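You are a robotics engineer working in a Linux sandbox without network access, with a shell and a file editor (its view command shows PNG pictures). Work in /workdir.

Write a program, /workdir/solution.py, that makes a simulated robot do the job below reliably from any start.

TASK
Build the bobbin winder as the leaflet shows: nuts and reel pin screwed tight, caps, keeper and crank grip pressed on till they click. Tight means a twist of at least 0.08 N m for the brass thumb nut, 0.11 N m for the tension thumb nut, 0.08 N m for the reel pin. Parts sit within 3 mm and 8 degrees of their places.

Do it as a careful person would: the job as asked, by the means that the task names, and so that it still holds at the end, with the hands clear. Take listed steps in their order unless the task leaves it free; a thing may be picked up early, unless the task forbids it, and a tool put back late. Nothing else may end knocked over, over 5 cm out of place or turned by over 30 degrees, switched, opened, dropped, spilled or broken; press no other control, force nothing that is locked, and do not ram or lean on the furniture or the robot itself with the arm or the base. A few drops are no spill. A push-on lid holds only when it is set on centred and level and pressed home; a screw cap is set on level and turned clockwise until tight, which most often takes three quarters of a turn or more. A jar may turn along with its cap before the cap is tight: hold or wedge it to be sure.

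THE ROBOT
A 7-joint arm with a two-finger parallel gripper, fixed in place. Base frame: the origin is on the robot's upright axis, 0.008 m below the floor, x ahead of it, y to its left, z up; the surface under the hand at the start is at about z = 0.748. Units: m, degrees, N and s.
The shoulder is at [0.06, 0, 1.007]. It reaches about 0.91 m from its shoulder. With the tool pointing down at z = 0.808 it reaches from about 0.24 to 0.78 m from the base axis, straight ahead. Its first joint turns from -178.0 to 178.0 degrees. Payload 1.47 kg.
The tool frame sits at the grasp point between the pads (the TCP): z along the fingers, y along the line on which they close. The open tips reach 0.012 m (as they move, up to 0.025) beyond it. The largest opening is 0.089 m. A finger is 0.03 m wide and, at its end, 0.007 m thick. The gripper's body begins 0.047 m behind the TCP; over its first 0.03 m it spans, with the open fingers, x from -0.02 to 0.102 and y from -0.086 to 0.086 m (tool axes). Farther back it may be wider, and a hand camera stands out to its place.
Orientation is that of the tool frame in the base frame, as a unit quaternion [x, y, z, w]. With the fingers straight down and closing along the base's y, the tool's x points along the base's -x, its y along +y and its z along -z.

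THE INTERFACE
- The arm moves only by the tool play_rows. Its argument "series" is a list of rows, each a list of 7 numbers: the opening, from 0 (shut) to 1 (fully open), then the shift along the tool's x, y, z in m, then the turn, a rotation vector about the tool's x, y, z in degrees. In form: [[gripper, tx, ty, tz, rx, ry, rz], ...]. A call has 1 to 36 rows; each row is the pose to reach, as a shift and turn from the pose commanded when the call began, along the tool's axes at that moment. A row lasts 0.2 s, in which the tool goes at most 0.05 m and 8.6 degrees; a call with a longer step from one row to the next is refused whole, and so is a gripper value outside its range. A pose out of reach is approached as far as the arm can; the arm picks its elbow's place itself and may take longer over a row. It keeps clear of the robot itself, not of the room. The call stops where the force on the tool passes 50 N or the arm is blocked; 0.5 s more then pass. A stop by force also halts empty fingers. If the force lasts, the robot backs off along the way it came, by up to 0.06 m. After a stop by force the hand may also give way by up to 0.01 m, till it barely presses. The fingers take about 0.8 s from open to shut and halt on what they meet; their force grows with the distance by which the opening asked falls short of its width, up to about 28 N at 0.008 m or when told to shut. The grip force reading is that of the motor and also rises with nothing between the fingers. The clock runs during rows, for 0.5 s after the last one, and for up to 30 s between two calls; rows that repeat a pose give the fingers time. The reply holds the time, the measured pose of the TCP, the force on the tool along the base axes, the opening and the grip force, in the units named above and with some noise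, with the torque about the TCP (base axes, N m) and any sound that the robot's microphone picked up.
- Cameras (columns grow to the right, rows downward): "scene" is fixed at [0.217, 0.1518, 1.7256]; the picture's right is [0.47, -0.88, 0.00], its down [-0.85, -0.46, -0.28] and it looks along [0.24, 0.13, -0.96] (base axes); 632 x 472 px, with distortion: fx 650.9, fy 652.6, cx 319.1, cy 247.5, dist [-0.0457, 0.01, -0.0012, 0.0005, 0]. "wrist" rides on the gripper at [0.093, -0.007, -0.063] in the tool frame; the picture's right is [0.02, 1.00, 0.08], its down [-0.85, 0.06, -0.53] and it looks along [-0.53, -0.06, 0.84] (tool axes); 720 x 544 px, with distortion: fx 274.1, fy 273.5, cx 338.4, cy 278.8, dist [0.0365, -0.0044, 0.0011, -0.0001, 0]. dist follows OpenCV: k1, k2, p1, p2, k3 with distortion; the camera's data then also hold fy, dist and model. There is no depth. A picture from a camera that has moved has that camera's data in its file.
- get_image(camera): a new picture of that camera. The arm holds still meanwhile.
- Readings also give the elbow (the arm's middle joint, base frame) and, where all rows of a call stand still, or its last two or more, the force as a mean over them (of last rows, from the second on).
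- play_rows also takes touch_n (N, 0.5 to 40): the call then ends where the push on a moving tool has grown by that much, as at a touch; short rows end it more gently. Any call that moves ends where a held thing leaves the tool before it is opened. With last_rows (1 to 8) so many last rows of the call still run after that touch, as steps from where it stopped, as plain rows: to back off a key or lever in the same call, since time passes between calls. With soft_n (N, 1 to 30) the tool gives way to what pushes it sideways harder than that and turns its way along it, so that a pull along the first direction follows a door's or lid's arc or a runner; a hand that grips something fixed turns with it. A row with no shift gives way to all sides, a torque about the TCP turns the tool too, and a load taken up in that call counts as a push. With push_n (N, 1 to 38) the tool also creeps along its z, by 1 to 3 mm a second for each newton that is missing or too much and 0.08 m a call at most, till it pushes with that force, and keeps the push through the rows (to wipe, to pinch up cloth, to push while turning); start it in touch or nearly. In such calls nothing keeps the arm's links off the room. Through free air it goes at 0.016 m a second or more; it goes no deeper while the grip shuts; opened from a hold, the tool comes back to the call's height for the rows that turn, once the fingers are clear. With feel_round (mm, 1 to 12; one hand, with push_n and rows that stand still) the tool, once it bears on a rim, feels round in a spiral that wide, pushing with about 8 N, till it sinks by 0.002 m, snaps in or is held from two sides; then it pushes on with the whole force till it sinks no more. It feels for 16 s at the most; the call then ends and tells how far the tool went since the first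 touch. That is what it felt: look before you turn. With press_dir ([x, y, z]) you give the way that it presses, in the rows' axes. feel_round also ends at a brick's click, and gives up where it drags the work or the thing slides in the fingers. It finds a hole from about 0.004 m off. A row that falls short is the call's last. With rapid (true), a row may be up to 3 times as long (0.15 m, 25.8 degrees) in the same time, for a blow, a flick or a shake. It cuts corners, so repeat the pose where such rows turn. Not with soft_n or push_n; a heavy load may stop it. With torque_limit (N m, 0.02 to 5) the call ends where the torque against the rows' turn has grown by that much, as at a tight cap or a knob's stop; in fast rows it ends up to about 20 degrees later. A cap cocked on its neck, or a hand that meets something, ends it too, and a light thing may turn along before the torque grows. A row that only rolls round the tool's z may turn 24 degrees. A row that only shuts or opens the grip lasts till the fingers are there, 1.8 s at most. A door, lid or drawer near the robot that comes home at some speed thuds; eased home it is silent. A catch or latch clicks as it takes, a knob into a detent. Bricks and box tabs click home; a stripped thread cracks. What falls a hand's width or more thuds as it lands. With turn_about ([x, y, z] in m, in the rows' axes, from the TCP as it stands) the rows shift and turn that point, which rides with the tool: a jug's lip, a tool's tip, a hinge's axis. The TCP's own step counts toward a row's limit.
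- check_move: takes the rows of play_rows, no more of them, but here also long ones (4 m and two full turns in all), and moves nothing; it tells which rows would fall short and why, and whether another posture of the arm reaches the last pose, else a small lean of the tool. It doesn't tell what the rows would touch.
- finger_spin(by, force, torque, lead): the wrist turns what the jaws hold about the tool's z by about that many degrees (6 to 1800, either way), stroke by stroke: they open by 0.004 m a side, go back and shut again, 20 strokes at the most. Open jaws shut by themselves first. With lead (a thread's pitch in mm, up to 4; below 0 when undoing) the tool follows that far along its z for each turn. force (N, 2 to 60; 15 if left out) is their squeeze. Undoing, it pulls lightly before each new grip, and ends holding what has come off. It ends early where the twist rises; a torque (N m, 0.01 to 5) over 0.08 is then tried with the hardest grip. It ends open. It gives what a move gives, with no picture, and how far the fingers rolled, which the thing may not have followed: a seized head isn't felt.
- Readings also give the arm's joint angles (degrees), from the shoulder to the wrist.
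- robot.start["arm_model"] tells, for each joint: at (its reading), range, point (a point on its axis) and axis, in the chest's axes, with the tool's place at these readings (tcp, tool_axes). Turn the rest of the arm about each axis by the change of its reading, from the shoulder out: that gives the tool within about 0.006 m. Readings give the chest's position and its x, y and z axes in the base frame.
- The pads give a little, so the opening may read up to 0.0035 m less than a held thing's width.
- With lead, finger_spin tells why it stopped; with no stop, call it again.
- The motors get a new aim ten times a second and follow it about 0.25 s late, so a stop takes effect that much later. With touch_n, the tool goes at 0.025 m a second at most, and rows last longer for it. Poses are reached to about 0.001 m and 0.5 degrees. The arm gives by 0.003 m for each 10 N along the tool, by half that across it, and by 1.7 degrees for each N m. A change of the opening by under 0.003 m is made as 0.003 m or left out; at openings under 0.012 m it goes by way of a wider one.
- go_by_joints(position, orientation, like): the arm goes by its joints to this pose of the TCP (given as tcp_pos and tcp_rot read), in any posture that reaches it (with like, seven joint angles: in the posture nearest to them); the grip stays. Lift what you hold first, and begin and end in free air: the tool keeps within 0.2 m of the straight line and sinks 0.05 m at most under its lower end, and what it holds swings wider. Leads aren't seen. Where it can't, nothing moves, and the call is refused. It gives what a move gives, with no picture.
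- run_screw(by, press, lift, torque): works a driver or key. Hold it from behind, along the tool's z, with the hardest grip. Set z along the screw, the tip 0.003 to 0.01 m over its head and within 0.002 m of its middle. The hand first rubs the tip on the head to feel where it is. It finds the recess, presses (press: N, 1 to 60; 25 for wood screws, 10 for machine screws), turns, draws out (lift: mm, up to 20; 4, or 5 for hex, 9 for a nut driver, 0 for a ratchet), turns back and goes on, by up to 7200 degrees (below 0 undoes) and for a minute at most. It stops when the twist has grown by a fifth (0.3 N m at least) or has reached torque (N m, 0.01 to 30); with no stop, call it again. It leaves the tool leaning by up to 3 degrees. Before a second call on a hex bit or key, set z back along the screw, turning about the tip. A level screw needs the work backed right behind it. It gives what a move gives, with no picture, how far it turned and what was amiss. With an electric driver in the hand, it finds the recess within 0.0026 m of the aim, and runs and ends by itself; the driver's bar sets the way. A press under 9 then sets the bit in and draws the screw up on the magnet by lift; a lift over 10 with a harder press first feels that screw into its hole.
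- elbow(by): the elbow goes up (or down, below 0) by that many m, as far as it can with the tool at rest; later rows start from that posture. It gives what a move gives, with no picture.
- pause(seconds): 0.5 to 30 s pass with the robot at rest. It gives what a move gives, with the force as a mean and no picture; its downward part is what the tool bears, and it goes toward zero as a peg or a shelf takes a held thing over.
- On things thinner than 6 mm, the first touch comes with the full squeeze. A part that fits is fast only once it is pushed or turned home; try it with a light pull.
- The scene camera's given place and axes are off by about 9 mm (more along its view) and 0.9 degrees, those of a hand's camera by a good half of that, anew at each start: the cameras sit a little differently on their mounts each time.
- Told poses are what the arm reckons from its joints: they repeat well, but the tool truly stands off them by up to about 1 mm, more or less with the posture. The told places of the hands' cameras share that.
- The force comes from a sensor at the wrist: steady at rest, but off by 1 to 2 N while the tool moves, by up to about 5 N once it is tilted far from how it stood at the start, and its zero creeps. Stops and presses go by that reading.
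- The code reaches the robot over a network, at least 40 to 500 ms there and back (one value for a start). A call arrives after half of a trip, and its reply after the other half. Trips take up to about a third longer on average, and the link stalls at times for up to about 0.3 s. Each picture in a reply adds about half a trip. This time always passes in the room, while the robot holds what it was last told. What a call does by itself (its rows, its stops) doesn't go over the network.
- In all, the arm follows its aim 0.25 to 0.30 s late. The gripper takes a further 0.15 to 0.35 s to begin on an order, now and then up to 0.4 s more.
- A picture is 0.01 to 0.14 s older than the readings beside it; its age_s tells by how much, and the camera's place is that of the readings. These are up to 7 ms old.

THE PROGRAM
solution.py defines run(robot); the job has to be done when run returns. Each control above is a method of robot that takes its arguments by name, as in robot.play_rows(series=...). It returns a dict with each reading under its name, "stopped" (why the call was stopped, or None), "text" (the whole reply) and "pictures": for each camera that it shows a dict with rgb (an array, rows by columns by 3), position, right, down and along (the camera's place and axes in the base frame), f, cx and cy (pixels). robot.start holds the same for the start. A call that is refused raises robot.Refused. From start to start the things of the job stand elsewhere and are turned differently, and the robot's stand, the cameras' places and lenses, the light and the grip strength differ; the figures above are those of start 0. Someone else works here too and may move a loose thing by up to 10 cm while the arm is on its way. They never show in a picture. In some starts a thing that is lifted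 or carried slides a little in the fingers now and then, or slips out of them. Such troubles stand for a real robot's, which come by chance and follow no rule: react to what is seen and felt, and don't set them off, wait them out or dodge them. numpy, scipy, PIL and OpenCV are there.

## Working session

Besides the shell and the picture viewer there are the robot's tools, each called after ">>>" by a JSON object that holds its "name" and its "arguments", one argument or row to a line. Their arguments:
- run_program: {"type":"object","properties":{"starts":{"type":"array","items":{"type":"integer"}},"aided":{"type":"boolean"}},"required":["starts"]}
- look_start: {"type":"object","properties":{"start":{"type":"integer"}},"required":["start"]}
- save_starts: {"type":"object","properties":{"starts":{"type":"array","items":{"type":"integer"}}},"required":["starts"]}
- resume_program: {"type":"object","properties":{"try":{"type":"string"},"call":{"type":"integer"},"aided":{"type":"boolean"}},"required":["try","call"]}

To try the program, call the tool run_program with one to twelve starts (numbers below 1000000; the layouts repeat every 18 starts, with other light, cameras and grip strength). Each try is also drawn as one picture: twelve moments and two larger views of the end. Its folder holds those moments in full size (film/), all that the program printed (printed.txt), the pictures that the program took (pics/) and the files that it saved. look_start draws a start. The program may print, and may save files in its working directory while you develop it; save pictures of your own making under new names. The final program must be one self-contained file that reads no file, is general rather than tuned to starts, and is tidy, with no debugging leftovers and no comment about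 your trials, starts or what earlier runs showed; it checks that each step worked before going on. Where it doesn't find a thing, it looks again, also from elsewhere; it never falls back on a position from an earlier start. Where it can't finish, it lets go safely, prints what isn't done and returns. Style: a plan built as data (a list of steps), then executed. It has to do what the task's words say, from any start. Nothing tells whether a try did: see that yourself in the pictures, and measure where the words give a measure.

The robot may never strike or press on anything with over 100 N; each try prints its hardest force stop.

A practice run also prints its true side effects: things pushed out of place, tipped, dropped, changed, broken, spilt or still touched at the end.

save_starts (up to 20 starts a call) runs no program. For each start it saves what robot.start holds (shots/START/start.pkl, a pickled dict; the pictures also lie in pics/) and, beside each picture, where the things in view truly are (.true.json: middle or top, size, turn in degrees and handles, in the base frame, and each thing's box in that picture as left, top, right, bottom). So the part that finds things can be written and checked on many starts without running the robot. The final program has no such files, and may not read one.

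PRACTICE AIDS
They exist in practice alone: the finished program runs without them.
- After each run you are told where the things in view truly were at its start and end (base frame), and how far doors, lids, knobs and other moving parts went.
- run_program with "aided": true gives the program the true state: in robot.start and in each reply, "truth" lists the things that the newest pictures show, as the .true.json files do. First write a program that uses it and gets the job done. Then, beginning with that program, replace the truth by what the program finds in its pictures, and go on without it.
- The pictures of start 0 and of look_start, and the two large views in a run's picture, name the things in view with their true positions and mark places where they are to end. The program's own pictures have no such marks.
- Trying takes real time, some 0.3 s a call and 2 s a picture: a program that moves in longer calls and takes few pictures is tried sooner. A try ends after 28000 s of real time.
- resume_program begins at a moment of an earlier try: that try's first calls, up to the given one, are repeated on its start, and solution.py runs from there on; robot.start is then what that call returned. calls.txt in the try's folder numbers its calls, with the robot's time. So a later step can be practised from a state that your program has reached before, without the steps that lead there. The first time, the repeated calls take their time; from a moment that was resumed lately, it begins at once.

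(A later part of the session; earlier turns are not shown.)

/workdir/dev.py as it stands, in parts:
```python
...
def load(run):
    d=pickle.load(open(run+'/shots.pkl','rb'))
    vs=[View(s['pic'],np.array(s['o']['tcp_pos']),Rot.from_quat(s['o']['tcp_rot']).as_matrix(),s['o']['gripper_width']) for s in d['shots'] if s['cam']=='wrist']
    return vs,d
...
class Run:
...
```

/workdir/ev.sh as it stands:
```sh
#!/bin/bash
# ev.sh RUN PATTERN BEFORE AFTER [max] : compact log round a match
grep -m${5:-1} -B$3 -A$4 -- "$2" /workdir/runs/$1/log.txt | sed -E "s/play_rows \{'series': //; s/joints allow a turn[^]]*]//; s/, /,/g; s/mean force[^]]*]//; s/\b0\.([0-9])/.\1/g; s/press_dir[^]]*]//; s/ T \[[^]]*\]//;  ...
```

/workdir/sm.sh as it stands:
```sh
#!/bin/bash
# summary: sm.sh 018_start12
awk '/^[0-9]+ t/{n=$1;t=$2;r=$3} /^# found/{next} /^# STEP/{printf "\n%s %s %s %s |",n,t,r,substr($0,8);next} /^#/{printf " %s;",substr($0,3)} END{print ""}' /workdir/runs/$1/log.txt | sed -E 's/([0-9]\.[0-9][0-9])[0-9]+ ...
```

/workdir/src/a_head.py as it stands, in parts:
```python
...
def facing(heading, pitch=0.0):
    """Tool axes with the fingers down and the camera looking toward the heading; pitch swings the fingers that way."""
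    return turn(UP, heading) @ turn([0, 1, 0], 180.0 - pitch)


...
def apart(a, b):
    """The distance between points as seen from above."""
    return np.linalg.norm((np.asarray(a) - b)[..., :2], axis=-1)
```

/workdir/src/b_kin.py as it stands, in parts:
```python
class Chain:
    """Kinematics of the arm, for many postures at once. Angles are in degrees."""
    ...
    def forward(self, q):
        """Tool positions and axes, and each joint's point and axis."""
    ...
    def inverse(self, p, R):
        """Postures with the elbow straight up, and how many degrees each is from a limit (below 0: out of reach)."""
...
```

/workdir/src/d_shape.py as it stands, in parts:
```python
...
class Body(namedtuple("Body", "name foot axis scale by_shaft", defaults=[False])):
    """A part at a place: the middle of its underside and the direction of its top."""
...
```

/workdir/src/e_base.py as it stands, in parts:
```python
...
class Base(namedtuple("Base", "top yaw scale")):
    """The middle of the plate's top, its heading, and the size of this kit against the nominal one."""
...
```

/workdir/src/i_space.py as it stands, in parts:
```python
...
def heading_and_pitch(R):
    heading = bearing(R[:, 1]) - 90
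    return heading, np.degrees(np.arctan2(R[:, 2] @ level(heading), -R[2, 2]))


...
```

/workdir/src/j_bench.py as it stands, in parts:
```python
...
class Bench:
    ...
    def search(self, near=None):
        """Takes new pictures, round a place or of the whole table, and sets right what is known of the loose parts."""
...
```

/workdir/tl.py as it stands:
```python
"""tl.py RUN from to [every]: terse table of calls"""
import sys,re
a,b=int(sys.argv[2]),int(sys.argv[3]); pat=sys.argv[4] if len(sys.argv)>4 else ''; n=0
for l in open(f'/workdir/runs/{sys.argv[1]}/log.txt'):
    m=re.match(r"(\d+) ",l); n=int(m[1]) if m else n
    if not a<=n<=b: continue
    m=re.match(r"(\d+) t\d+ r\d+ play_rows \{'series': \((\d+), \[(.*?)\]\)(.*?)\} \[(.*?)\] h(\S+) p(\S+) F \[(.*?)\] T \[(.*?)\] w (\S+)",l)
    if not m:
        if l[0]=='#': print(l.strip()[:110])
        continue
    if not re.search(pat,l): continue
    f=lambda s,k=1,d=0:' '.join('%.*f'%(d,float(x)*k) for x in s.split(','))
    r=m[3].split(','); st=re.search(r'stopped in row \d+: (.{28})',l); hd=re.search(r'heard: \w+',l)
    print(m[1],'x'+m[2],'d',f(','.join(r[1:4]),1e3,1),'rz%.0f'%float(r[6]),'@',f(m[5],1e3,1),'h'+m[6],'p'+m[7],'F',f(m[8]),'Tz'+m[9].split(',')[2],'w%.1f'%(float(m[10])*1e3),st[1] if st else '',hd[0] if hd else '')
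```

```bash
cd /workdir && cat src/j_bench.py; sed -n '/^392 /,/^393 /p' runs/026_start1861/log.txt | cut -c1-700; ./sm.sh 026_start1861 | cut -c1-200 | head -14
```

```text
ROUGH_TABLE = 0.748
# A height of the TCP over the table at which the fingers pass over every part.
HIGH = 0.125
# The score from which a sighting needs no second look.
SURE = 0.4
NUDGES = lattice(np.arange(-2, 2.1), np.arange(-2, 2.1), [0])
# Places to take pictures of, behind and left of the middle of the leaflet's lower edge.
SURVEY = [(-0.30, -0.24), (-0.17, -0.24), (-0.05, -0.24), (0.06, -0.28), (-0.05, -0.08), (-0.17, -0.08), (-0.30, -0.08),
          (-0.30, 0.08), (-0.17, 0.08), (-0.05, 0.08), (0.06, 0.26), (-0.05, 0.24), (-0.17, 0.24), (-0.30, 0.24)]
# The tilts at which parts come to rest, besides upright.
TILTS = {"crank grip": (90, 180), "idler cap": (45, 90, 180), "bobbin keeper": (45, 90, 180), "reel cap": (25, 90, 180),
         "hand wheel": (7, 15, 162), "idler wheel": (15, 90, 165, 180), "spindle pulley": (25, 90, 110), "reel pin": (90, 95, 101),
         "tension disc": (20, 40), "felt washer": (20, 40), "thread reel": (15, 90)}
# Views of the base for calibrating the camera: heading against the base's bearing, pitch, outward shift and height.
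CALIBRATION_VIEWS = [(-20, 0, -0.04, 0.22), (-75, 0, -0.03, 0.16), (-170, 0, -0.08, 0.17), (75, 0, -0.03, 0.16),
                     (20, 25, -0.04, 0.15), (20, -20, -0.03, 0.18)]


class Bench:
    """What is known of the table and the things on it, and the ways of finding out more."""

    def __init__(self, arm):
        self.arm, self.mount, self.white = arm, np.zeros(6), np.full(3, 160.0)
        self.base, self.stands, self.boards, self.pedestals = None, [], [], []
        self.loose, self.missing, self.built, self.views, self.in_vain = [], [], [], [], []

    def look(self):
        view = self.arm.picture(self.mount)
        view.white, view.screens = self.white, self.stands
        return view

    def assembly(self, base=None):
        """The posts, and the parts built onto them so far."""
        base = base or self.base
        return [Body(name, base.place(local), UP, base.scale) for name, local in [*POSTS.items(), *self.built]]

    def ground(self, points, margin=MM):
        rise = PLATE[2] * (self.base.beyond(points) < margin)
        for board in self.boards:
            rise = np.maximum(rise, BOARD * (board.beyond(points) < margin))
        return self.base.table + rise * MM * self.base.scale

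    def space(self, ignored=None, added=()):
        points = [self.base.place(lattice(np.linspace(-110, 110, 38), np.linspace(-42, 42, 15), [-4]) / MM)]
        for body in [*self.assembly(), *self.loose, *self.pedestals, *added]:
            if body is not ignored:
                points.append(body.hull())
        for wheel in (body for body in self.loose if body.name == "hand wheel" and body is not ignored):
            points.append([wheel.at(26) + 0.8 * wheel.radius * level(angle) for angle in range(0, 360, 10)])
        return Space(self.arm, self.stands, self.base.table, self.ground, np.vstack(points))

    def find_base(self):
        for toward in (0, 40, -40, 20, -20):
            self.arm.swing_to(0.38 * level(toward) + 1.05 * UP, toward - 20)
            views = [self.look()]
            base = spot_base(views[0], 0.5 * level(toward) + (ROUGH_TABLE + 0.01) * UP, (0.45, 0.55), range(0, 180, 3), (0.92, 1, 1.08))
            if base is None:
                continue
            for heading, pitch, outward, height in CALIBRATION_VIEWS:
                ahead = bearing(base.top)
                self.arm.swing_to(np.r_[base.top[:2], ROUGH_TABLE + height] + outward * level(ahead), ahead + heading, pitch)
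                views.append(self.look())
            base, mount, agreeing = calibrate(views, base)
            leaflet = find_leaflet(views, base) if (agreeing > 50).sum() >= 5 else None
            if leaflet:
                break
        else:
            raise Trouble("the winder's base and its leaflet were not found")
        self.mount, self.white = mount, paper_colour(views, leaflet)
        self.stands += [leaflet] + find_neighbours(views, leaflet)
        for view in views:
            view.white = self.white
        self.base = self.right_way_round(views[1:], base)

    def right_way_round(self, views, base):
        return max(base, base._replace(yaw=base.yaw + 180), key=lambda way: sum(agreement(views, body)[0] for body in self.assembly(way)))

    def feel_plate(self):
        """Touches the plate, and sets the heights that the camera gives by it."""
        self.arm.grip(0.012)
        space, spot = self.space(), self.base.place(BARE_PLATE[0])
        poses = [(spot + (tip_reach(self.arm.width) + 0.010) * UP, facing(heading)) for heading in range(0, 360, 10)]
        pose = space.pick_of(poses, finger_boxes(self.arm.width), least=0.005)
        if pose:
            self.arm.follow(space.route(pose, space.table + HIGH))
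            self.arm.creep(pose[0] - 0.018 * UP, pose[1], 3, MM)
            error = self.arm.tcp[2] - tip_reach(self.arm.width) - spot[2]
            if self.arm.stopped and abs(error) < 0.004:
                self.mount[2] -= error
                self.base = self.base._replace(top=self.base.top + error * UP)
                self.stands[:] = [stand._replace(foot=stand.foot + error * UP) for stand in self.stands]

    def view_of(self, target, distance, heading=None, slant=18):
        """Takes a picture of a place, if the hand can get there; as far as may be, toward that heading and at that slant."""
        space, now = self.space(), heading_and_pitch(self.arm.tool)[0]
        options = np.array(list(itertools.product(range(0, 360, 15), (0, -20, -40, 20), (6, 18, 33), (0, 0.03, 0.06, 0.12))))
        toward, pitch, angle, further = options.T
        R = np.array([facing(*angles) for angles in options[:, :2]])
        sight = np.column_stack([-np.tan(np.radians(angle)), 0 * angle, 1 + 0 * angle]) * (distance + further[:, None])
        p = target - (R @ (sight + self.arm.camera)[..., None])[..., 0]
        q, fine = space.postures(p, R)
        fine &= p[:, 2] > space.table + (0.045 if self.boards else HIGH - 0.012)
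        costs = (np.abs(wrap(toward - now)) / 200 if heading is None else np.abs(wrap(toward - heading)) / 25)
        costs += space.awkwardness(q, 1.0) + np.abs(pitch) / 15 + np.abs(angle + pitch - slant) / 30 + further / 0.04
        fingers = finger_boxes(self.arm.width)
        fingers[:3, 0, 1] *= -1  # Nothing may stand between the fingers either.
        roomy = (k for k in np.flatnonzero(fine)[np.argsort(costs[fine])] if space.clearance(p[[k]], R[[k]], fingers)[0] > 0.014)
        for k in itertools.islice(roomy, 3):
            way = space.route((p[k], R[k]), space.table + HIGH - 0.012)
            if way:
                return [self.look()] if self.arm.play(self.arm.through(way)) else []
        return []

    def views_round(self, target, distance, headings):
        return [view for heading in headings for view in self.view_of(target, distance, heading, 33)]

    def survey(self):
        """Pictures of the whole table, from above the tallest of the parts."""
        return [view for deep, along in SURVEY for view in self.view_of(self.stands[0].place(deep, along), 0.18)]

    def follow_base(self, views):
        """Takes up small shifts of the base; tells whether it is still about where it was."""
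        screened = [view.past(self.assembly()) for view in views]
        base, _, agreeing = fit_base(screened, self.base, 3, (6, 3, 2))
        if sum(trace_gold_line(view, base, 2)[0][SHORT_SIDES].sum() for view in screened) < 12:
            base = self.slid_lengthwise(views, base)
        if agreeing.max(initial=0) < 30 or apart(base.top, self.base.top) > 0.006:
            return False
        self.base = base
        return True

    def slid_lengthwise(self, views, base):
        """The base, slid along itself till what stands on it fits the pictures; for when they don't show its ends."""
        shifts, bodies = np.outer(np.arange(-8, 8.1, 0.25) * MM, level(base.yaw)), self.assembly(base)
        scores = -np.linalg.norm(shifts, axis=1)
        for view, body in itertools.product(views, bodies):
            points, tangents = body.edges(view.eye)
            seen = view.past([other for other in bodies if other is not body]).sees(points)
            if seen.sum() >= 8:
                scores += seen.sum() * edge_agreement(view, points[seen], tangents[seen], shifts)
        return base._replace(top=base.top + shifts[scores.argmax()])

    def find_base_again(self):
        for distance, half_size in ((0.20, 0.25), (0.30, 0.35)):
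            for view in self.view_of(self.base.top, distance, self.base.yaw + 90) or self.view_of(self.base.top, distance):
                base = spot_base(view, self.base.top, (half_size,) * 2, self.base.yaw + np.arange(-90, 90, 3), [self.base.scale])
                if base:
                    base = fit_base([view], base._replace(top=np.r_[base.top[:2], self.base.top[2]]), 3)[0]
                    self.base = self.right_way_round([view], base)
                    return
        raise Trouble("the base was not found again")

    def unclaimed(self, points):
        """Whether nothing that is known stands at these points."""
        return np.all([stand.distance(points) > 2 * MM for stand in self.stands]
                      + [apart(points, body.middle) > body.radius + MM for body in self.assembly() + self.loose], 0)

    def plan(self, middle, half_sizes):
        return Plan(self.views, np.r_[middle[:2], self.base.table], self.stands[0].heading, half_sizes, self.unclaimed, self.ground)

    def sightings(self, plan, names, count):
        """Places where these parts may be. One that seems to stand may lie there; any other is sought everywhere in all poses."""
        scale = self.base.scale
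        sightings = [sighting for name in set(names) for sighting in spot_upright(plan, name, scale, count)]
        standing = [body for _, body in share_out(sightings, names, SURE)
                    if "wood" not in body.shape.finishes and not self.on_an_edge(body)]
        for body in standing:
            lying = spot_fallen(plan, body.name, scale, [np.r_[body.middle[:2], self.base.table]], [90])
            sightings += [Sighting(0.87 * score, other) for score, other in lying if 70 < other.tilt < 110]
        for name in set(names) - {"pin holder"}:
            if names.count(name) > sum(body.name == name for body in standing):
                radius, _, finish = OUTLINES[name][1]
                heights = scale * (min(radius, 15) + np.array([-3, 0, BOARD, PLATE[2]]))
                for pattern in (plan.discs, partial(plan.rods, scale * RODS[name]) if name in RODS else plan.blots):
                    places = [place for place in plan.peaks(pattern, scale * radius, heights, finish)
                              if all(apart(place, body.middle) > body.radius + 2 * MM for body in standing)]
                    sightings += spot_fallen(plan, name, scale, places[:(count + 1) // 2], TILTS.get(name, (20, 45, 90)))
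        return [Sighting(score * (0.3 + 1.2 * plan.relief(body) if body.name == "crank grip" else 1), body) for score, body in sightings
                if score > SURE or sum(apart(body.middle, place) < 0.012 for place in self.in_vain) < 2]

    def on_an_edge(self, body):
        return any(-3 * MM < raised.beyond(body.middle) < body.radius + MM for raised in [self.base, *self.boards])

    def take_stock(self, plan):
        """Finds the missing parts in a plan, with a closer look wherever there is doubt."""
        sightings, visited = self.sightings(plan, self.missing, 14 if len(self.missing) > 3 else 6), []
        for _ in range(12):
            found = share_out(sightings, self.missing)
            weakest = {name: min([s.score for s in found if s.body.name == name], default=0) for name in self.missing}
            rivals = [s for s in sightings if s.score > max(0.7 * weakest[s.body.name], 0.1)
                      and all(apart(s.body.middle, body.middle) > body.radius + 0.012 for _, body in found)]
            doubts = [s for s in found if s.score < SURE or s.body.tilt > 0 or self.on_an_edge(s.body)]
            doubts = [body for _, body in doubts + sorted(rivals, key=lambda s: -s.score)
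                      if body.name != "pin holder" and all(apart(body.middle, place) > 0.015 for place in visited)]
            if not doubts:
                break
            place, way = doubts[0].middle, bearing(doubts[0].axis) if doubts[0].tilt > 60 else self.stands[0].heading + 90
            self.loose, known = self.loose + [body for _, body in found], self.loose
            try:
                self.views += self.views_round(place, 0.11, (way, way + 180))
            finally:
                self.loose = known
            visited.append(place)
            names = {body.name for _, body in sightings if apart(body.middle, place) < 0.015}
            names |= {name for name, score in weakest.items() if score < SURE}
            sightings = [s for s in sightings if apart(s.body.middle, place) >= 0.015] + [
                s for name in names for s in self.sightings(self.plan(place, (0.05, 0.05)), [name], 3)
                if apart(s.body.middle, place) < 0.015]
        for _, body in share_out(sightings, self.missing, 0.2):
            self.missing.remove(body.name)
            self.loose.append(self.at_rest(body))
        self.missing = [name for name in self.missing if name != "pin holder"]

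    def at_rest(self, body):
        """Tidies a sighting: which way up the part is, and just what it stands on."""
        if body.name in EITHER_WAY_UP and body.tilt > 90:
            body = body.flipped()
        if body.name in CAPS:
            body = hole_end_first(self.views, body)
        if body.radius * np.radians(body.tilt) > 1.2 * MM:
            return body._replace(by_shaft=body.name == "reel pin")
        levels = self.base.table + MM * body.scale * np.array((0, BOARD, *HOLDERS.get(body.name, ())))
        if self.base.beyond(body.middle) < 0:
            levels = self.base.top[2:]
        foot = np.r_[body.middle[:2], levels[np.abs(levels - body.foot[2]).argmin()]]
        return fit_body(best_views(self.views, foot), body._replace(foot=foot, axis=UP), np.eye(3)[:2] * MM)

    def lose(self, body):
        self.missing += [other.name for other in self.loose if other is body]
        self.loose = [other for other in self.loose if other is not body]

    def search(self, near=None):
        """Takes new pictures, round a place or of the whole table, and sets right what is known of the loose parts."""
        if near is None:
            self.views, plan_area = self.survey(), (self.stands[0].place(-0.11, 0), (0.27, 0.40))
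        else:
            near = np.r_[near[:2], self.base.table]
            places = [near + 0.06 * level(self.stands[0].heading + angle) for angle in (45, 135, 225, 315)]
            self.views, plan_area = [view for place in places for view in self.view_of(place, 0.18)], (near, (0.15, 0.15))
        self.follow_base(self.views)
        for body in list(self.loose):
            views = best_views(self.views, body.middle)
            if len(views) > 1 and body.name != "pin holder" and slide(views, body, NUDGES).score < 0.12:
                self.lose(body)
        plan = self.plan(*plan_area)
        self.boards = self.boards or find_boards(plan)
        self.take_stock(plan)

    def crank_heading(self, views, wheel, name="crank pin"):
        """The way from the wheel's middle to its crank pin, or to the grip on it."""
        throws = CRANK_THROW * MM * wheel.scale * np.array([level(angle) for angle in range(0, 360, 2)]).reshape(-1, 9, 3)
        score, pin = max((slide(views, Body(name, wheel.at(10) + arc[4], UP, wheel.scale), arc - arc[4]) for arc in throws),
                         key=lambda sighting: sighting.score)
        if score < 0.07:
            raise Trouble(f"the {name} was not seen")
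        way = bearing(pin.foot - wheel.foot)
        return bearing(fit_body(views, pin, [level(way + 90) * MM]).foot - wheel.foot)

    def free_spots(self, near, radius, pale):
        """Flat, open places on and between the boards, the handiest first. A pale part shows best on the winder's plate."""
        ends, ahead = [board.middle for board in self.boards], level(self.stands[0].heading)
        spots = (np.linspace(*ends, 30)[:, None] + np.outer(np.linspace(-0.11, 0.11, 15), ahead)).reshape(-1, 3)
        room = np.min([self.base.beyond(spots), self.stands[0].distance(spots) - 0.02]
                      + [np.abs(board.beyond(spots)) + 0.004 for board in self.boards]
                      + [apart(spots, body.middle) - body.radius for body in self.loose + self.pedestals], 0) - radius
        spots[:, 2] = self.ground(spots)
        order = np.argsort(apart(spots, near) + 0.5 * np.abs(apart(spots, 0) - 0.5) + 0.3 * ramp(room, 0.04, 0.01))
        on_plate = [spot for spot in self.base.place(BARE_PLATE)
                    if pale and all(apart(spot, body.middle) > body.radius + 0.025 for body in self.loose)]
        spots = spots[order][room[order] > 0.015][:160]
        return on_plate + list(spots[::1 + len(spots) // 40])
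392 t823 r1006 play_rows {'series': (15, [0.0, 0.0319, 0.0468, 0.0134, -16.7082, 75.7618, 45.6636])} [0.3478, 0.2716, 0.7815] h-136 p-42 F [-1.2, -0.4, 1.2] T [-0.03, -0.07, -0.05] w 0.0144 27.7 J30,20,12 joints allow a turn about the tool's z of: [280.0, -270.0] stops so far: 1, the hardest at 50 N stopped in row 15: the force on the tool passed its limit at 50 N (the readings are from after the stop); the commanded pose is now the measured one
# TROUBLE the arm stopped short (stopped in row 15: the force on the tool passed its limit at 50 N (the readings are from after the stop); the commanded pose is now the measured one)
393 t834 r1023 play_rows {'series': (36, [0.0, 0.0511, 0.196, -0.0158, 11.48, -8.6558, -14.7946])} [0.5039, 0.1513, 0.8275] h-117 p-33 F [-0.2, 0.7, -0.4] T [-0.06, -0.03, -0.02] w 0.014 27.9 J-1,6,15 joints allow a turn about the tool's z of: [280.0, -60.0] stops so far: 1, the hardest at 50 N

55 t137 r246 spacer collar | take [0. 0. 26.95] [-100. 0.]; seen .54 [-1.07 -.34]; inhand [0 0]; caught 27.31; left -.58; onpost .82 .5;
74 t175 r287 spacer collar | take [0. 0. 26.95] [-90. 0.]; seen .01 [-.92 -.03]; TROUBLE the spacer collar is no longer where it was; take [0. 0. 26.95] [-60. 0.]; seen .69 [-.06 -.46]; inhand [0 0]; 
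105 t225 r330 spacer collar | take [-5. 0. 26.95] [-100. 0.]; seen .60 [.12 -.29]; TROUBLE the arm stopped short (stopped in row 21: the held thing left the tool; the commanded pose is now the measure
170 t354 r439 spindle pulley | take [0. 0. 27.71] [-150. 0.]; seen .66 [-.03 -.1]; inhand [0 0]; left .14; onpost .98 1.0;
187 t383 r462 hand wheel | take [0. 0. 21.33] [-250. 0.]; seen .75 [-.2 .79]; inhand [0 0]; caught 19.36; left .37; onpost 1.21 .0; crank .50;
214 t440 r524 idler wheel | take [0. 0. 26.1] [-20. 0.]; seen .64 [.94 -.68]; DROPPED idler wheel; TROUBLE the held thing left the tool; take [0. 0. 26.1] [-200. 0.]; seen .72 [-.72 -.16]; inhand [0 0
256 t514 r589 brass thumb nut | take [0. 0. 27.39] [-230. 0.]; seen .64 [-.25 -.2]; inhand [0 0]; left 5.18; pull 14 5.0 4.99; tight .16 3; total 2014.60; onpost .73 .5;
349 t750 r936 idler cap | take [0. 0. 27.68] [-250. 0.]; seen .49 [.04 1.16]; inhand [0 0]; left 1.49; pressed [.57 .16 -.18] [-3.4 -2.3 23.2]; onpost .92 .5;
376 t790 r984 crank grip | crank .38; take [-14.33 0. 29.82] [-86. 20.]; seen .27 [-.46 1.22]; TROUBLE the arm stopped short (stopped in row 15: the force on the tool passed its limit at 50 N (the rea
531 t1123 r1284 bobbin | take [0. 0. 26.74] [-40. 0.]; seen .82 [-.18 -.57]; DROPPED bobbin; TROUBLE the held thing left the tool; take [-15.94 0. 19.89] [-57. 0.]; seen .30 [-.05 -.08]; take [0. 0. 2
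602 t1262 r1402 bobbin keeper | take [0. 0. 27.66] [-70. 0.]; seen .63 [-.52 -1.2]; inhand [0 0]; left 1.57; pressed [.72 -.13 -.44] [-2.6 -.9 22.6]; onpost .64 .5;
629 t1302 r1461 tension disc | take [0. 0. 23.67] [-100. 0.]; seen .51 [.32 -1.51]; DROPPED tension disc; TROUBLE the held thing left the tool; take [0. 0. 25.67] [-60. 0.]; seen .60 [-.12 -1.11]; inh
669 t1366 r1521 tension disc | take [0. 0. 23.67] [-100. 0.]; seen .56 [-.23 -1.35]; inhand [0 0]; caught 12.83; left .08; onpost .75 1.0;
```

```bash
cd /workdir && python3 tl.py 026_start1861 392 531 | grep -v "F.*w88.8" | cut -c1-130 | head -60; cat > t52.py <<'E'
from dev import *
r=Run(26,'1861'); st=r.d['states'][8]
b=Base(*st['base']); print('table',b.table,'plate',b.top,b.yaw)
for t in st['loose']+st['pedestals']:
    B=Body(*t)
    if apart(B.middle,np.array([.3478,.2716,0]))<.16: print(B.name,B.middle*1e3,B.height*1e3,B.tilt)
for s in r.d['shots']:
    if 383<=s['n']<=420:
        print(s['n'],[(t['name'],t['centre'],t['tilt']) for t in s['truth'] if t['name']=='crank grip'])
print(st['boards']); print(st['stands'])
E
python3 t52.py
```

```text
392 x15 d 31.9 46.8 13.4 rz46 @ 347.8 271.6 781.5 h-136 p-42 F -1 -0 1 Tz -0.05 w14.4 the force on the tool passed 
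# TROUBLE the arm stopped short (stopped in row 15: the force on the tool passed its limit at 50 N (the readin
393 x36 d 51.1 196.0 -15.8 rz-15 @ 503.9 151.3 827.5 h-117 p-33 F -0 1 -0 Tz -0.02 w14.0  
394 x5 d -10.5 6.4 8.2 rz-12 @ 507.8 143.8 815.3 h-100 p-60 F -0 1 -1 Tz -0.07 w14.0  
395 x26 d -43.4 -0.1 25.6 rz-0 @ 507.5 144.2 792.0 h-100 p-60 F -1 1 -0 Tz -0.1 w14.0 the force on the tool change 
396 x2 d 0.0 0.0 0.0 rz0 @ 507.5 144.2 792.0 h-100 p-60 F -1 1 -0 Tz -0.09 w24.4  
397 x4 d 36.3 -0.1 -20.8 rz0 @ 507.6 144.5 833.7 h-100 p-60 F -0 1 -0 Tz -0.07 w24.0  
398 x4 d 33.3 -0.1 -19.2 rz0 @ 507.0 144.5 871.9 h-100 p-60 F -1 1 -0 Tz -0.09 w24.4  
# crank 0.46547559209795963
420 x2 d 0.0 0.0 0.0 rz0 @ 505.2 174.9 872.2 h-270 p0 F -1 1 -1 Tz 0.0 w24.8  
421 x6 d -5.7 4.5 53.0 rz3 @ 501.1 180.9 819.7 h87 p-10 F -1 1 -0 Tz 0.03 w24.8  
# take crank grip 0 [] hold [ 6.41 -0.   21.98] [ 88. -10.]
# seen 0.41 [0.15 1.09]
423 x7 d -0.6 0.7 18.1 rz-0 @ 499.9 178.4 801.6 h88 p-10 F -1 1 -0 Tz 0.03 w24.8  
424 x5 d 0.1 -0.5 9.8 rz0 @ 500.4 175.4 791.6 h88 p-10 F -1 1 -1 Tz 0.02 w24.8  
425 x2 d 0.0 0.0 0.0 rz0 @ 500.0 176.1 791.7 h88 p-10 F -1 1 -0 Tz 0.03 w14.4  
426 x3 d 4.3 0.1 -24.6 rz0 @ 499.9 176.1 816.3 h88 p-10 F -1 1 -1 Tz 0.02 w14.4  
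428 x9 d 53.2 101.3 25.2 rz-12 @ 396.2 123.9 801.3 h-260 p-3 F -0 1 -1 Tz 0.01 w14.4  
429 x26 d -2.2 -0.5 50.2 rz-0 @ 397.2 123.1 777.9 h-260 p-4 F -1 1 -1 Tz 0.0 w14.4 the force on the tool change 
430 x2 d 0.0 0.0 0.0 rz0 @ 397.3 123.2 777.9 h-260 p-4 F -1 1 -0 Tz 0.01 w24.4  
431 x4 d 2.6 -0.0 -41.7 rz0 @ 396.7 123.7 819.7 h-260 p-4 F -1 1 -1 Tz 0.01 w24.4  
432 x5 d 3.3 -0.0 -52.4 rz0 @ 397.3 123.3 872.6 h-260 p-4 F -1 1 -0 Tz 0.0 w24.4  
448 x2 d 0.0 0.0 0.0 rz0 @ 394.7 112.3 872.4 h-75 p0 F -1 1 -1 Tz 0.0 w24.8  
449 x8 d 36.1 6.8 69.1 rz3 @ 391.7 149.3 803.4 h-79 p20 F -1 1 -1 Tz 0.03 w24.8  
# take crank grip 0 [] hold [-14.31   0.    29.87] [-79.  20.]
# seen 0.27 [-0.35  1.39]
451 x6 d 0.7 0.3 17.1 rz-0 @ 393.7 144.4 787.3 h-79 p20 F -1 1 -1 Tz 0.05 w24.8  
452 x6 d 0.1 -0.7 10.2 rz-0 @ 393.5 140.8 777.5 h-79 p20 F -1 1 -0 Tz 0.05 w24.8  
453 x2 d 0.0 0.0 0.0 rz0 @ 393.4 140.7 777.6 h-79 p20 F -1 1 -1 Tz 0.04 w14.4  
454 x3 d -8.6 0.1 -23.5 rz0 @ 393.6 140.9 803.0 h-79 p20 F -1 1 -1 Tz 0.03 w14.4  
455 x16 d -21.3 113.4 -5.1 rz22 @ 508.4 145.8 815.0 h-100 p-60 F -1 1 -1 Tz -0.1 w14.4  
456 x25 d -43.2 -0.1 24.3 rz0 @ 508.0 145.0 791.1 h-100 p-60 F -1 1 0 Tz -0.1 w14.4 the force on the tool change 
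457 x2 d 0.0 0.0 0.0 rz0 @ 508.0 145.0 791.1 h-100 p-60 F -1 1 -0 Tz -0.1 w24.4  
458 x4 d 36.3 0.0 -20.8 rz0 @ 508.1 145.1 832.7 h-100 p-60 F -1 1 -1 Tz -0.12 w24.4  
459 x4 d 34.2 0.0 -19.7 rz0 @ 508.2 145.0 872.2 h-100 p-60 F -1 1 -1 Tz -0.09 w24.4  
487 x2 d 0.0 0.0 0.0 rz0 @ 505.3 112.4 872.3 h-90 p-0 F -1 1 -1 Tz 0.0 w24.8  
488 x14 d 51.0 5.7 42.5 rz80 @ 510.8 163.2 829.3 h-170 p0 F -1 1 -1 Tz 0.01 w24.8  
# take crank grip 0 [] hold [ 0.    0.   31.33] [-170.    0.]
# seen 0.25 [-0.96  0.3 ]
490 x9 d 0.0 -0.7 25.9 rz0 @ 510.8 163.9 803.4 h-170 p-0 F -1 1 -1 Tz 0.02 w24.8  
491 x5 d -0.2 0.2 10.0 rz-0 @ 510.7 164.0 793.7 h-170 p-0 F -0 1 -0 Tz 0.02 w24.8  
492 x2 d 0.0 0.0 0.0 rz0 @ 510.9 164.1 793.7 h-170 p-0 F -0 1 -0 Tz 0.01 w14.4  
493 x3 d 0.1 0.1 -25.0 rz0 @ 510.4 163.8 818.1 h-170 p-0 F -0 1 -1 Tz 0.0 w14.4  
494 x16 d -21.2 -100.0 -25.7 rz90 @ 473.0 258.3 843.8 h-260 p0 F -1 1 -0 Tz 0.02 w14.4  
# inhand [0 0]
496 x5 d -0.4 0.2 8.7 rz0 @ 472.5 258.5 835.4 h-260 p-0 F -1 1 -1 Tz 0.01 w14.4  
497 x14 d -0.3 -0.0 26.1 rz-0 @ 473.2 259.3 813.0 h-260 p0 F -1 1 0 Tz 0.01 w14.4 the force on the tool change 
# left 0.5057738089446401
498 x1 d -0.0 -0.0 -1.5 rz0 @ 472.1 258.6 813.8 h-260 p0 F -1 1 -1 Tz 0.0 w14.4  
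499 x2 d 0.0 0.0 0.0 rz0 @ 472.3 258.7 813.9 h-260 p-0 F -1 1 -1 Tz 0.01 w21.6  
500 x4 d 0.0 0.3 -36.8 rz0 @ 472.7 258.6 850.6 h-260 p-0 F -1 1 -1 Tz 0.0 w21.6  
501 x2 d 0.0 0.0 0.0 rz0 @ 472.7 258.6 850.8 h-260 p-0 F -1 1 -1 Tz 0.0 w0.0  
502 x12 d -0.2 0.0 2.8 rz-70 @ 471.8 258.7 847.8 h-190 p-0 F -1 1 -1 Tz 0.01 w0.0  
503 x10 d 0.7 -0.1 18.8 rz-0 @ 473.6 259.8 832.4 h-190 p0 F -1 1 0 Tz 0.01 w0.0 the force on the tool change 
504 x3 d -0.8 1.2 4.0 rz0 @ 472.9 259.4 832.0 h-190 p0 F -0 1 6 Tz 0.01 w0.0  
505 x3 d -0.1 0.6 4.0 rz0 @ 473.7 259.3 831.6 h-190 p-0 F -2 1 12 Tz 0.0 w0.0  
506 x3 d -1.1 0.8 4.0 rz0 @ 474.0 259.5 831.4 h-190 p-0 F -1 1 16 Tz 0.01 w0.0  
507 x3 d -1.4 1.0 4.0 rz0 @ 473.8 259.0 830.6 h-190 p-1 F -1 1 21 Tz 0.02 w0.0  heard: snap
# pressed [ 1.18  0.21 -1.42] [-1.3  0.6 20.8]
508 x2 d 0.2 -0.3 -19.4 rz0 @ 469.2 256.6 835.7 h-190 p0 F -1 1 -1 Tz 0.01 w0.0  
table 0.7471678743640542 plate [0.48 0.21 0.76] 279.5634892558609
crank grip [304.36 233.81 755.06] 26.803491081085532 88.14422719162923
bobbin [358.02 185.47 753.27] 12.202367534968902 0.0
383 [('crank grip', [0.304, 0.233, 0.754], 90)]
387 [('crank grip', [0.304, 0.233, 0.754], 90)]
401 [('crank grip', [0.5, 0.179, 0.769], 90)]
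403 [('crank grip', [0.5, 0.179, 0.769], 90)]
407 [('crank grip', [0.5, 0.179, 0.769], 90)]
409 [('crank grip', [0.5, 0.179, 0.769], 90)]
411 [('crank grip', [0.5, 0.179, 0.769], 90)]
413 [('crank grip', [0.5, 0.179, 0.769], 90)]
415 [('crank grip', [0.5, 0.179, 0.769], 90)]
418 [('crank grip', [0.5, 0.179, 0.769], 90)]
[(array([ 0.45, -0.  ,  0.75]), np.float64(1.1482290975505265), array([0.15, 0.07])), (array([0.44, 0.43, 0.75]), np.float64(2.6482290975505265), array([0.14, 0.07]))]
[(array([0.61, 0.23, 0.75]), np.float64(2.6482290975505265), np.float64(0.2165000000000002)), (array([ 0.63, -0.4 ,  0.75]), np.float64(2.6482290975505265), 0.25)]
```

```bash
cd /workdir && cat fake.py | head -40; cat > t52.py <<'E'
from dev import *
start=pickle.load(open(glob.glob('shots/*/start.pkl')[0],'rb')); ch=Chain(start)
print(ch.limits.T)
p=np.array([.3028,.2453,.8027]); R=facing(-86,20)
g=p+R@[0.0319, 0.0468, 0.0134]; S=R@Rot.from_rotvec([-16.7082, 75.7618, 45.6636],degrees=True).as_matrix()
print(g*1e3,heading_and_pitch(S))
a=np.array([*p,-86,20]); b=np.array([*g,*heading_and_pitch(S)])
for s in np.linspace(a,b,14):
    q,m=ch.inverse(s[:3],facing(*s[3:])); print(s[3:],q[0],m, ch.forward(q)[2][0,3:].round(3).tolist())
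E
python3 t52.py; grep -n "^39[0-3]\b" runs/026_start1861/calls.txt | cut -c1-300
```

```text
"""planning-only harness: python3 fake.py LAYOUT..."""
from dev import *
START=pickle.load(open('/workdir/shots/0/start.pkl','rb'))
class Fake:
    class Refused(Exception): pass
    def __init__(s,verbose=False): s.start=START; s.chain=Chain(START); s.p=np.array(START['tcp_pos']); s.R=Rot.from_quat(START['tcp_rot']).as_matrix(); s.w=FULL_WIDTH; s.rows=0; s.verbose=verbose
    def reply(s):
        q,_=s.chain.inverse(s.p,s.R)
        return dict(tcp_pos=s.p,tcp_rot=Rot.from_matrix(s.R).as_quat(),ft_force=[0,0,0],wrist_torque=[0,0,0],gripper_width=s.w,**{'joint angles':q[0]})
    def play_rows(s,series,**k):
        r=np.array(series[-1]); s.rows+=len(series)+4; s.p=s.p+s.R@r[1:4]; s.R=s.R@Rot.from_rotvec(r[4:],degrees=True).as_matrix(); s.w=r[0]*FULL_WIDTH; return s.reply()
    def elbow(s,by): return s.reply()
    def say(s,*a):
        if s.verbose: print('   #',*a)
class Dry(Job):
    def __init__(s,w,verbose=False):
        Job.__init__(s,Fake(verbose)); b=s.bench; s.notes=[]
        b.base=Base(*w['base']); b.stands=[Stand(*t) for t in w['stands']]; b.boards=[Board(*t) for t in w['boards']]; b.loose=[Body(*t) for t in w['loose']]
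        b.look=lambda: None; b.crank_heading=lambda views,wheel: w.get('crank',40.)
        b.built=list(w.get('built',[])); b.pedestals=[Body(*t) for t in w.get('pedestals',[]) if len(t)>3]
        r=s.arm.robot; r.p=b.on_table(-.2,0)+HIGH*UP; r.R=facing(b.stands[0].heading+60); s.arm.note(r.reply())
    def locate(s,name):
        bodies=[b for b in s.bench.loose if b.name==name]
        if not bodies: raise Trouble('lost')
        return min(bodies,key=lambda body: body.tilt + apart(body.foot, s.bench.base.top))
    def check_hold(s): pass
    def shift_on_table(s,body): return np.zeros(3)
    def grips(s,body): s.arm.grip(grip_width(body)); return True
    def take(s,body,grasp):
        p=heading_and_pitch(grasp.pose[1])[1]
        if abs(p)>1 or body.tilt: s.notes.append('%s t%.0f p%.0f'%(body.name.split()[-1],body.tilt,p))
        Job.take(s,body,grasp)
    def set_down(s,pose,body): Job.set_down(s,pose,body); s.bench.loose.append(body); s.bench.missing.remove(body.name); s.notes.append('>%.0f'%body.tilt)
    def drag(s,body):
        P=way_to_drag(s.bench.space(body),body)
        if not P: raise Trouble('no drag')
        s.reach((P[0][0]+.015*UP,P[0][1]),0); s.notes.append('DRAG')
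        s.bench.loose=[o for o in s.bench.loose if o is not body]; new=body.posed(body.middle+P[-1][0]-P[0][0]); h=new.hull()
        s.bench.loose.append(new.posed(new.middle-(h[:,2]-s.bench.ground(h,0)).min()*UP))
    def dry(s,step):
[[-175. -116. -175.   -3. -175.  -95. -175.]
 [ 175.  118.  175.  181.  175.  178.  175.]]
[347.71 273.9  779.2 ] (np.float64(-130.91622425837807), np.float64(-60.190295948931535))
[-86.  20.] [ 52.34   4.57   0.   140.74 -16.98  51.15 -29.06] [40.26] [[0.106, 0.06, 1.295], [0.264, 0.265, 1.057], [0.264, 0.265, 1.057], [0.299, 0.296, 0.943]]
[-89.46  13.83] [ 49.57   2.3    0.   143.91 -12.8   45.04 -31.02] [37.09] [[0.102, 0.049, 1.298], [0.267, 0.243, 1.056], [0.267, 0.243, 1.056], [0.306, 0.283, 0.946]]
[-92.91   7.66] [ 47.13   0.28   0.   147.31  -7.9   38.57 -33.52] [33.69] [[0.097, 0.04, 1.3], [0.266, 0.222, 1.052], [0.266, 0.222, 1.052], [0.311, 0.27, 0.948]]
[-96.37   1.49] [ 45.2   -1.4    0.   150.86  -1.77  31.72 -36.92] [30.14] [[0.092, 0.032, 1.301], [0.262, 0.203, 1.046], [0.262, 0.203, 1.046], [0.314, 0.256, 0.947]]
[-99.82  -4.67] [ 44.12  -2.6    0.   154.4    6.62  24.56 -41.99] [26.6] [[0.088, 0.027, 1.302], [0.253, 0.187, 1.037], [0.253, 0.187, 1.037], [0.315, 0.242, 0.945]]
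[-103.28  -10.84] [ 44.55  -3.11   0.   157.53  19.64  17.33 -50.52] [23.47] [[0.086, 0.026, 1.302], [0.241, 0.178, 1.027], [0.241, 0.178, 1.027], [0.314, 0.229, 0.941]]
[-106.73  -17.01] [ 47.36  -2.57   0.   159.03  42.23  10.96 -66.62] [21.97] [[0.087, 0.029, 1.302], [0.228, 0.182, 1.019], [0.228, 0.182, 1.019], [0.311, 0.217, 0.935]]
[-110.19  -23.18] [ 50.69  -0.73   0.   156.86  76.04   7.63 -93.6 ] [24.14] [[0.091, 0.038, 1.301], [0.224, 0.2, 1.019], [0.224, 0.2, 1.019], [0.307, 0.205, 0.928]]
[-113.64  -29.35] [  49.83    1.04    0.    153.32  108.41    8.45 -123.11] [27.68] [[0.097, 0.044, 1.299], [0.238, 0.211, 1.024], [0.238, 0.211, 1.024], [0.301, 0.196, 0.919]]
[-117.1   -35.52] [  46.29    1.69    0.    152.47  131.35   12.79 -145.72] [28.53] [[0.102, 0.044, 1.298], [0.254, 0.203, 1.024], [0.254, 0.203, 1.024], [0.294, 0.188, 0.908]]
[-120.55  -41.68] [  42.98    1.82    0.    154.26  146.06   19.74 -160.1 ] [14.9] [[0.105, 0.042, 1.298], [0.259, 0.185, 1.017], [0.259, 0.185, 1.017], [0.287, 0.182, 0.897]]
[-124.01  -47.85] [  40.78    2.3     0.    157.26  155.94   28.52 -168.93] [6.07] [[0.109, 0.042, 1.298], [0.254, 0.167, 1.004], [0.254, 0.167, 1.004], [0.279, 0.177, 0.883]]
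[-127.46  -54.02] [  39.75    3.77    0.    160.5   163.37   38.79 -174.49] [0.51] [[0.115, 0.046, 1.296], [0.244, 0.153, 0.987], [0.244, 0.153, 0.987], [0.271, 0.176, 0.869]]
[-130.92  -60.19] [ 37.2   46.     0.   163.39 -10.3  -89.06  -5.8 ] [5.94] [[0.257, 0.15, 1.173], [0.177, 0.089, 0.836], [0.177, 0.089, 0.836], [0.263, 0.176, 0.854]]
390:390 817.8 s play_rows
391:391 819.1 s play_rows
392:392 823.0 s play_rows
393:393 833.9 s play_rows
```

```bash
cd /workdir && cat > t53.py <<'E'
from dev import *
import re
start=pickle.load(open(glob.glob('shots/*/start.pkl')[0],'rb')); ch=Chain(start)
rows=[]
for f in sorted(glob.glob('runs/02[3-6]_*/log.txt')):
    for l in open(f):
        m=re.search(r'\} \[([-\d.e]+), ([-\d.e]+), ([-\d.e]+)\] h(-?\d+) p(-?\d+)',l)
        if m and int(m.group(5))<-15: rows.append((f[5:-8],l.split()[0],[float(x) for x in m.groups()],'passed its limit' in l or 'short' in l))
P=np.array([r[2] for r in rows]); q,m=ch.inverse(P[:,:3],np.array([facing(*a) for a in P[:,3:]]))
print(len(P),np.histogram(q[:,5],[-180,-20,0,10,20,30,45,90,180])[0],np.histogram(abs(q[:,4]),[0,60,90,110,130,180])[0])
last=None
for r,qq,mm in zip(rows,q,m):
    if qq[5]<25 and (r[0],int(r[1])//20)!=last: print(r[0],r[1],np.array(r[2]),qq.round(),r[3]); last=(r[0],int(r[1])//20)
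E
python3 t53.py | cut -c1-170 | head -50
```

```text
1498 [241  25  17  35  53 168 736 223] [1221  238    8   14   17]
023_start74 396 [   0.55   -0.03    0.83 -195.    -20.  ] [ -4.   8.   0. 140. -17.  13.  26.] False
023_start81 341 [   0.27    0.39    0.8  -120.    -60.  ] [ 64.  38.   0. 160.   3. -79.   1.] False
023_start83 125 [   0.35    0.4     0.8  -120.    -42.  ] [ 48.  21.   0. 151. -14. -35.   3.] False
023_start83 579 [   0.5     0.18    0.84 -160.    -20.  ] [ 23.   5.   0. 143.  -4.  12.   6.] False
023_start83 581 [   0.5     0.19    0.83 -160.    -20.  ] [ 22.   6.   0. 143.  -4.  11.   7.] False
023_start85 99 [   0.49    0.22    0.82 -183.    -20.  ] [ 28.   8.   0. 139. -34.  18.  62.] False
023_start85 101 [   0.49    0.22    0.81 -183.    -20.  ] [ 27.  10.   0. 139. -36.  17.  63.] False
023_start85 651 [   0.67    0.02    0.83 -180.    -40.  ] [  5.  27.   0. 127.  12. -14.  -8.] False
023_start85 660 [   0.64   -0.06    0.86 -180.    -40.  ] [-16.  20.   0. 130. -50. -14.  37.] False
023_start85 680 [   0.64   -0.06    0.86 -180.    -40.  ] [-16.  20.   0. 130. -51. -13.  37.] False
023_start85 700 [   0.64   -0.06    0.86 -180.    -40.  ] [-17.  20.   0. 130. -52. -14.  38.] False
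024_start103 78 [   0.49    0.22    0.82 -183.    -20.  ] [ 28.   8.   0. 139. -33.  19.  61.] False
024_start103 81 [   0.49    0.22    0.82 -183.    -20.  ] [ 27.  10.   0. 139. -36.  17.  63.] False
024_start1035 281 [  0.29   0.4    0.8  -80.   -23.  ] [ 60.   9.   0. 141.  53.  18. -90.] False
024_start1035 516 [   0.27    0.39    0.8  -120.    -60.  ] [ 64.  39.   0. 160.   3. -79.   1.] False
024_start1035 520 [   0.27    0.39    0.87 -120.    -60.  ] [ 64.  16.   0. 168.   4. -64.   0.] False
024_start1052 465 [   0.47   -0.09    0.79 -200.    -60.  ] [ -5.  40.   0. 162.  13. -82.   6.] False
024_start1052 908 [   0.59   -0.49    0.79 -221.    -50.  ] [-44.  49.   0. 104.  -6. -23.   4.] False
024_start1052 920 [   0.54   -0.39    0.87 -235.    -23.  ] [-39.  22.   0. 112. -16.  24.  29.] False
024_start91 297 [   0.45    0.2     0.83 -154.    -25.  ] [ 26.   1.   0. 154.  -8.  -0.   8.] False
024_start91 300 [   0.46    0.2     0.78 -160.    -60.  ] [ 34.  42.   0. 157.  13. -79.   5.] False
024_start911 120 [   0.35    0.4     0.8  -120.    -41.  ] [ 48.  20.   0. 151. -15. -33.   3.] False
024_start911 636 [   0.51    0.19    0.84 -161.    -20.  ] [ 23.   6.   0. 142.  -6.  12.  10.] False
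024_start911 640 [   0.51    0.19    0.82 -161.    -20.  ] [ 22.   8.   0. 142.  -7.   9.  10.] False
024_start924 280 [   0.41    0.55    0.91 -150.    -50.  ] [ 59.  21.   0. 111. -87.  22. 106.] False
024_start975 844 [   0.6    -0.01    0.79 -180.    -32.  ] [ -2.  23.   0. 139.  -5. -13.   3.] False
025_start1833 100 [   0.46   -0.19    0.76 -206.    -60.  ] [-25.  47.   0. 155.   1. -81.   0.] False
025_start1833 395 [   0.47    0.11    0.79 -160.    -60.  ] [  8.  41.   0. 162. -10. -82.  -4.] False
025_start1833 400 [   0.47    0.1     0.86 -160.    -60.  ] [  7.  19.   0. 169. -12. -68.  -2.] False
025_start1833 423 [   0.52    0.12    0.79 -160.    -60.  ] [ 10.  40.   0. 153.  -9. -73.  -2.] False
025_start1833 586 [   0.47    0.11    0.79 -160.    -60.  ] [  8.  40.   0. 161. -10. -81.  -4.] False
025_start1845 187 [   0.37    0.13    0.8  -140.    -17.  ] [ 26. -10.   0. 167.  32.   8. -45.] False
025_start1847 137 [   0.35    0.4     0.8  -120.    -43.  ] [ 48.  20.   0. 152. -14. -36.   3.] False
025_start1847 140 [   0.35    0.4     0.8  -120.    -43.  ] [ 48.  21.   0. 152. -14. -36.   2.] False
025_start1891 65 [   0.3     0.35    0.78 -130.    -60.  ] [ 62.  45.   0. 160.  10. -85.   5.] False
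025_start1891 357 [   0.45    0.2     0.81 -160.    -60.  ] [ 35.  35.   0. 160.  14. -75.   4.] False
025_start1891 360 [   0.45    0.2     0.82 -160.    -60.  ] [ 35.  31.   0. 162.  14. -72.   3.] False
025_start1891 443 [   0.35    0.37    0.8  -120.    -60.  ] [ 45.  38.   0. 155. -14. -72.  -3.] False
025_start1891 585 [   0.4     0.29    0.77 -143.    -60.  ] [ 45.  45.   0. 156.   7. -81.   3.] False
025_start1891 742 [   0.4     0.3     0.79 -140.    -60.  ] [ 42.  39.   0. 158.   2. -77.   1.] False
025_start911 123 [   0.35    0.4     0.81 -120.    -42.  ] [ 48.  20.   0. 152. -14. -34.   3.] False
025_start924 275 [   0.41    0.55    0.91 -151.    -50.  ] [ 60.  21.   0. 111. -85.  23. 106.] False
025_start924 291 [   0.38    0.51    0.82 -150.    -20.  ] [ 59.  26.   0. 114. -24.  24.  50.] False
025_start975 155 [   0.47    0.13    0.79 -160.    -60.  ] [ 16.  41.   0. 160.  -4. -81.  -2.] False
025_start975 160 [   0.47    0.13    0.86 -160.    -60.  ] [ 16.  19.   0. 168.  -4. -67.  -1.] False
026_start1803 863 [   0.69    0.07    0.8  -160.    -34.  ] [ 11.  33.   0. 111.  68.   5. -76.] False
026_start1810 328 [   0.4    -0.31    0.81 -220.    -60.  ] [-45.  35.   0. 157.  -5. -73.  -1.] False
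026_start1847 126 [   0.35    0.4     0.8  -120.    -43.  ] [ 48.  20.   0. 152. -14. -36.   3.] False
026_start1847 663 [   0.47    0.11    0.8  -160.    -60.  ] [  9.  40.   0. 162.  -9. -82.  -4.] False
```

```bash
cd /workdir; for s in 911 1810 1891 975; do echo == $s; ./ev.sh 026_start$s "met something" 5 0 2 | cut -c1-150; done
```

```text
== 911
# take spacer collar 0 [] hold [ 0. 0. 26.91] [-40. 0.]
87 PIC 34
# seen .58 [-.05 -.04]
88 t236 5,touch_n: 5} [.4895,.3144,.7807] h-40 p-0 F [.0,.2,.0] w .0244 .1 J8,30,29 
89 t238 6,touch_n: 5} [.4905,.3154,.775] h-40 p-0 F [.0,-.1,1.0] w .0244 .4 J8,31,29 stopped in row 6: TOUCH; 
# TROUBLE the fingers met something on their way to the spacer collar
--
# take spacer collar 0 [] hold [ 0. 0. 26.91] [-220. 0.]
105 PIC 39
# seen .54 [-.17 -.38]
106 t269 5,touch_n: 5} [.4897,.3149,.7806] h-220 p0 F [.2,.2,.0] w .0244 .0 J37,27,-1 
107 t271 6,touch_n: 5} [.4902,.3156,.7752] h-220 p-0 F [.0,.3,.5] w .0244 .0 J38,27,-1 stopped in row 6: TOUCH; 
# TROUBLE the fingers met something on their way to the spacer collar
== 1810
# take spacer collar 0 [] hold [12.79 0. 26.68] [-150. 10.]
93 PIC 29
# seen .52 [.35 .04]
94 t198 5,touch_n: 5} [.2521,.1236,.7869] h-150 p10 F [.0,-.1,.0] w .0227 .1 J45,-18,-14 
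95 t199 5,touch_n: 5} [.252,.1218,.7817] h-150 p10 F [-.2,.1,.2] w .0227 .1 J45,-17,-15 stopped in row 5: TOUCH; 
# TROUBLE the fingers met something on their way to the spacer collar
== 1891
# take tension spring 0 [] hold [ 0. 0. 27.09] [-220. 0.]
592 PIC 111
# seen .57 [-.16 -.06]
593 t1150 6,touch_n: 5} [.6247,.3399,.7756] h-220 p-0 F [.1,.0,-.1] w .0227 .0 J29,49,2 
594 t1151 5,touch_n: 5} [.6248,.3398,.7685] h-220 p0 F [.3,.1,-.3] w .0227 .1 J29,50,2 stopped in row 5: TOUCH; 
# TROUBLE the fingers met something on their way to the tension spring
== 975
# take idler wheel 0 [] hold [ 0. 0. 26.13] [-230. 0.]
226 PIC 59
# seen .57 [-.22 .62]
227 t473 7,touch_n: 5} [.4104,.238,.7718] h-230 p0 F [.1,-.4,.1] w .0467 .0 J26,12,7 
228 t475 5,touch_n: 5} [.4107,.2385,.7655] h-230 p0 F [.0,-.2,.3] w .0467 .1 J26,13,7 stopped in row 5: TOUCH; 
# TROUBLE the fingers met something on their way to the idler wheel
--
# take idler wheel 0 [] hold [ 0. 0. 26.13] [-50. 0.]
243 PIC 64
# seen .63 [.19 0. ]
244 t504 7,touch_n: 5} [.4107,.2383,.7715] h-50 p-0 F [.1,-.1,.3] w .0473 .1 J19,13,14 
245 t506 5,touch_n: 5} [.4105,.238,.7658] h-50 p0 F [.0,-.1,.8] w .0473 .0 J19,13,13 stopped in row 5: TOUCH; 
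# TROUBLE the fingers met something on their way to the idler wheel
```

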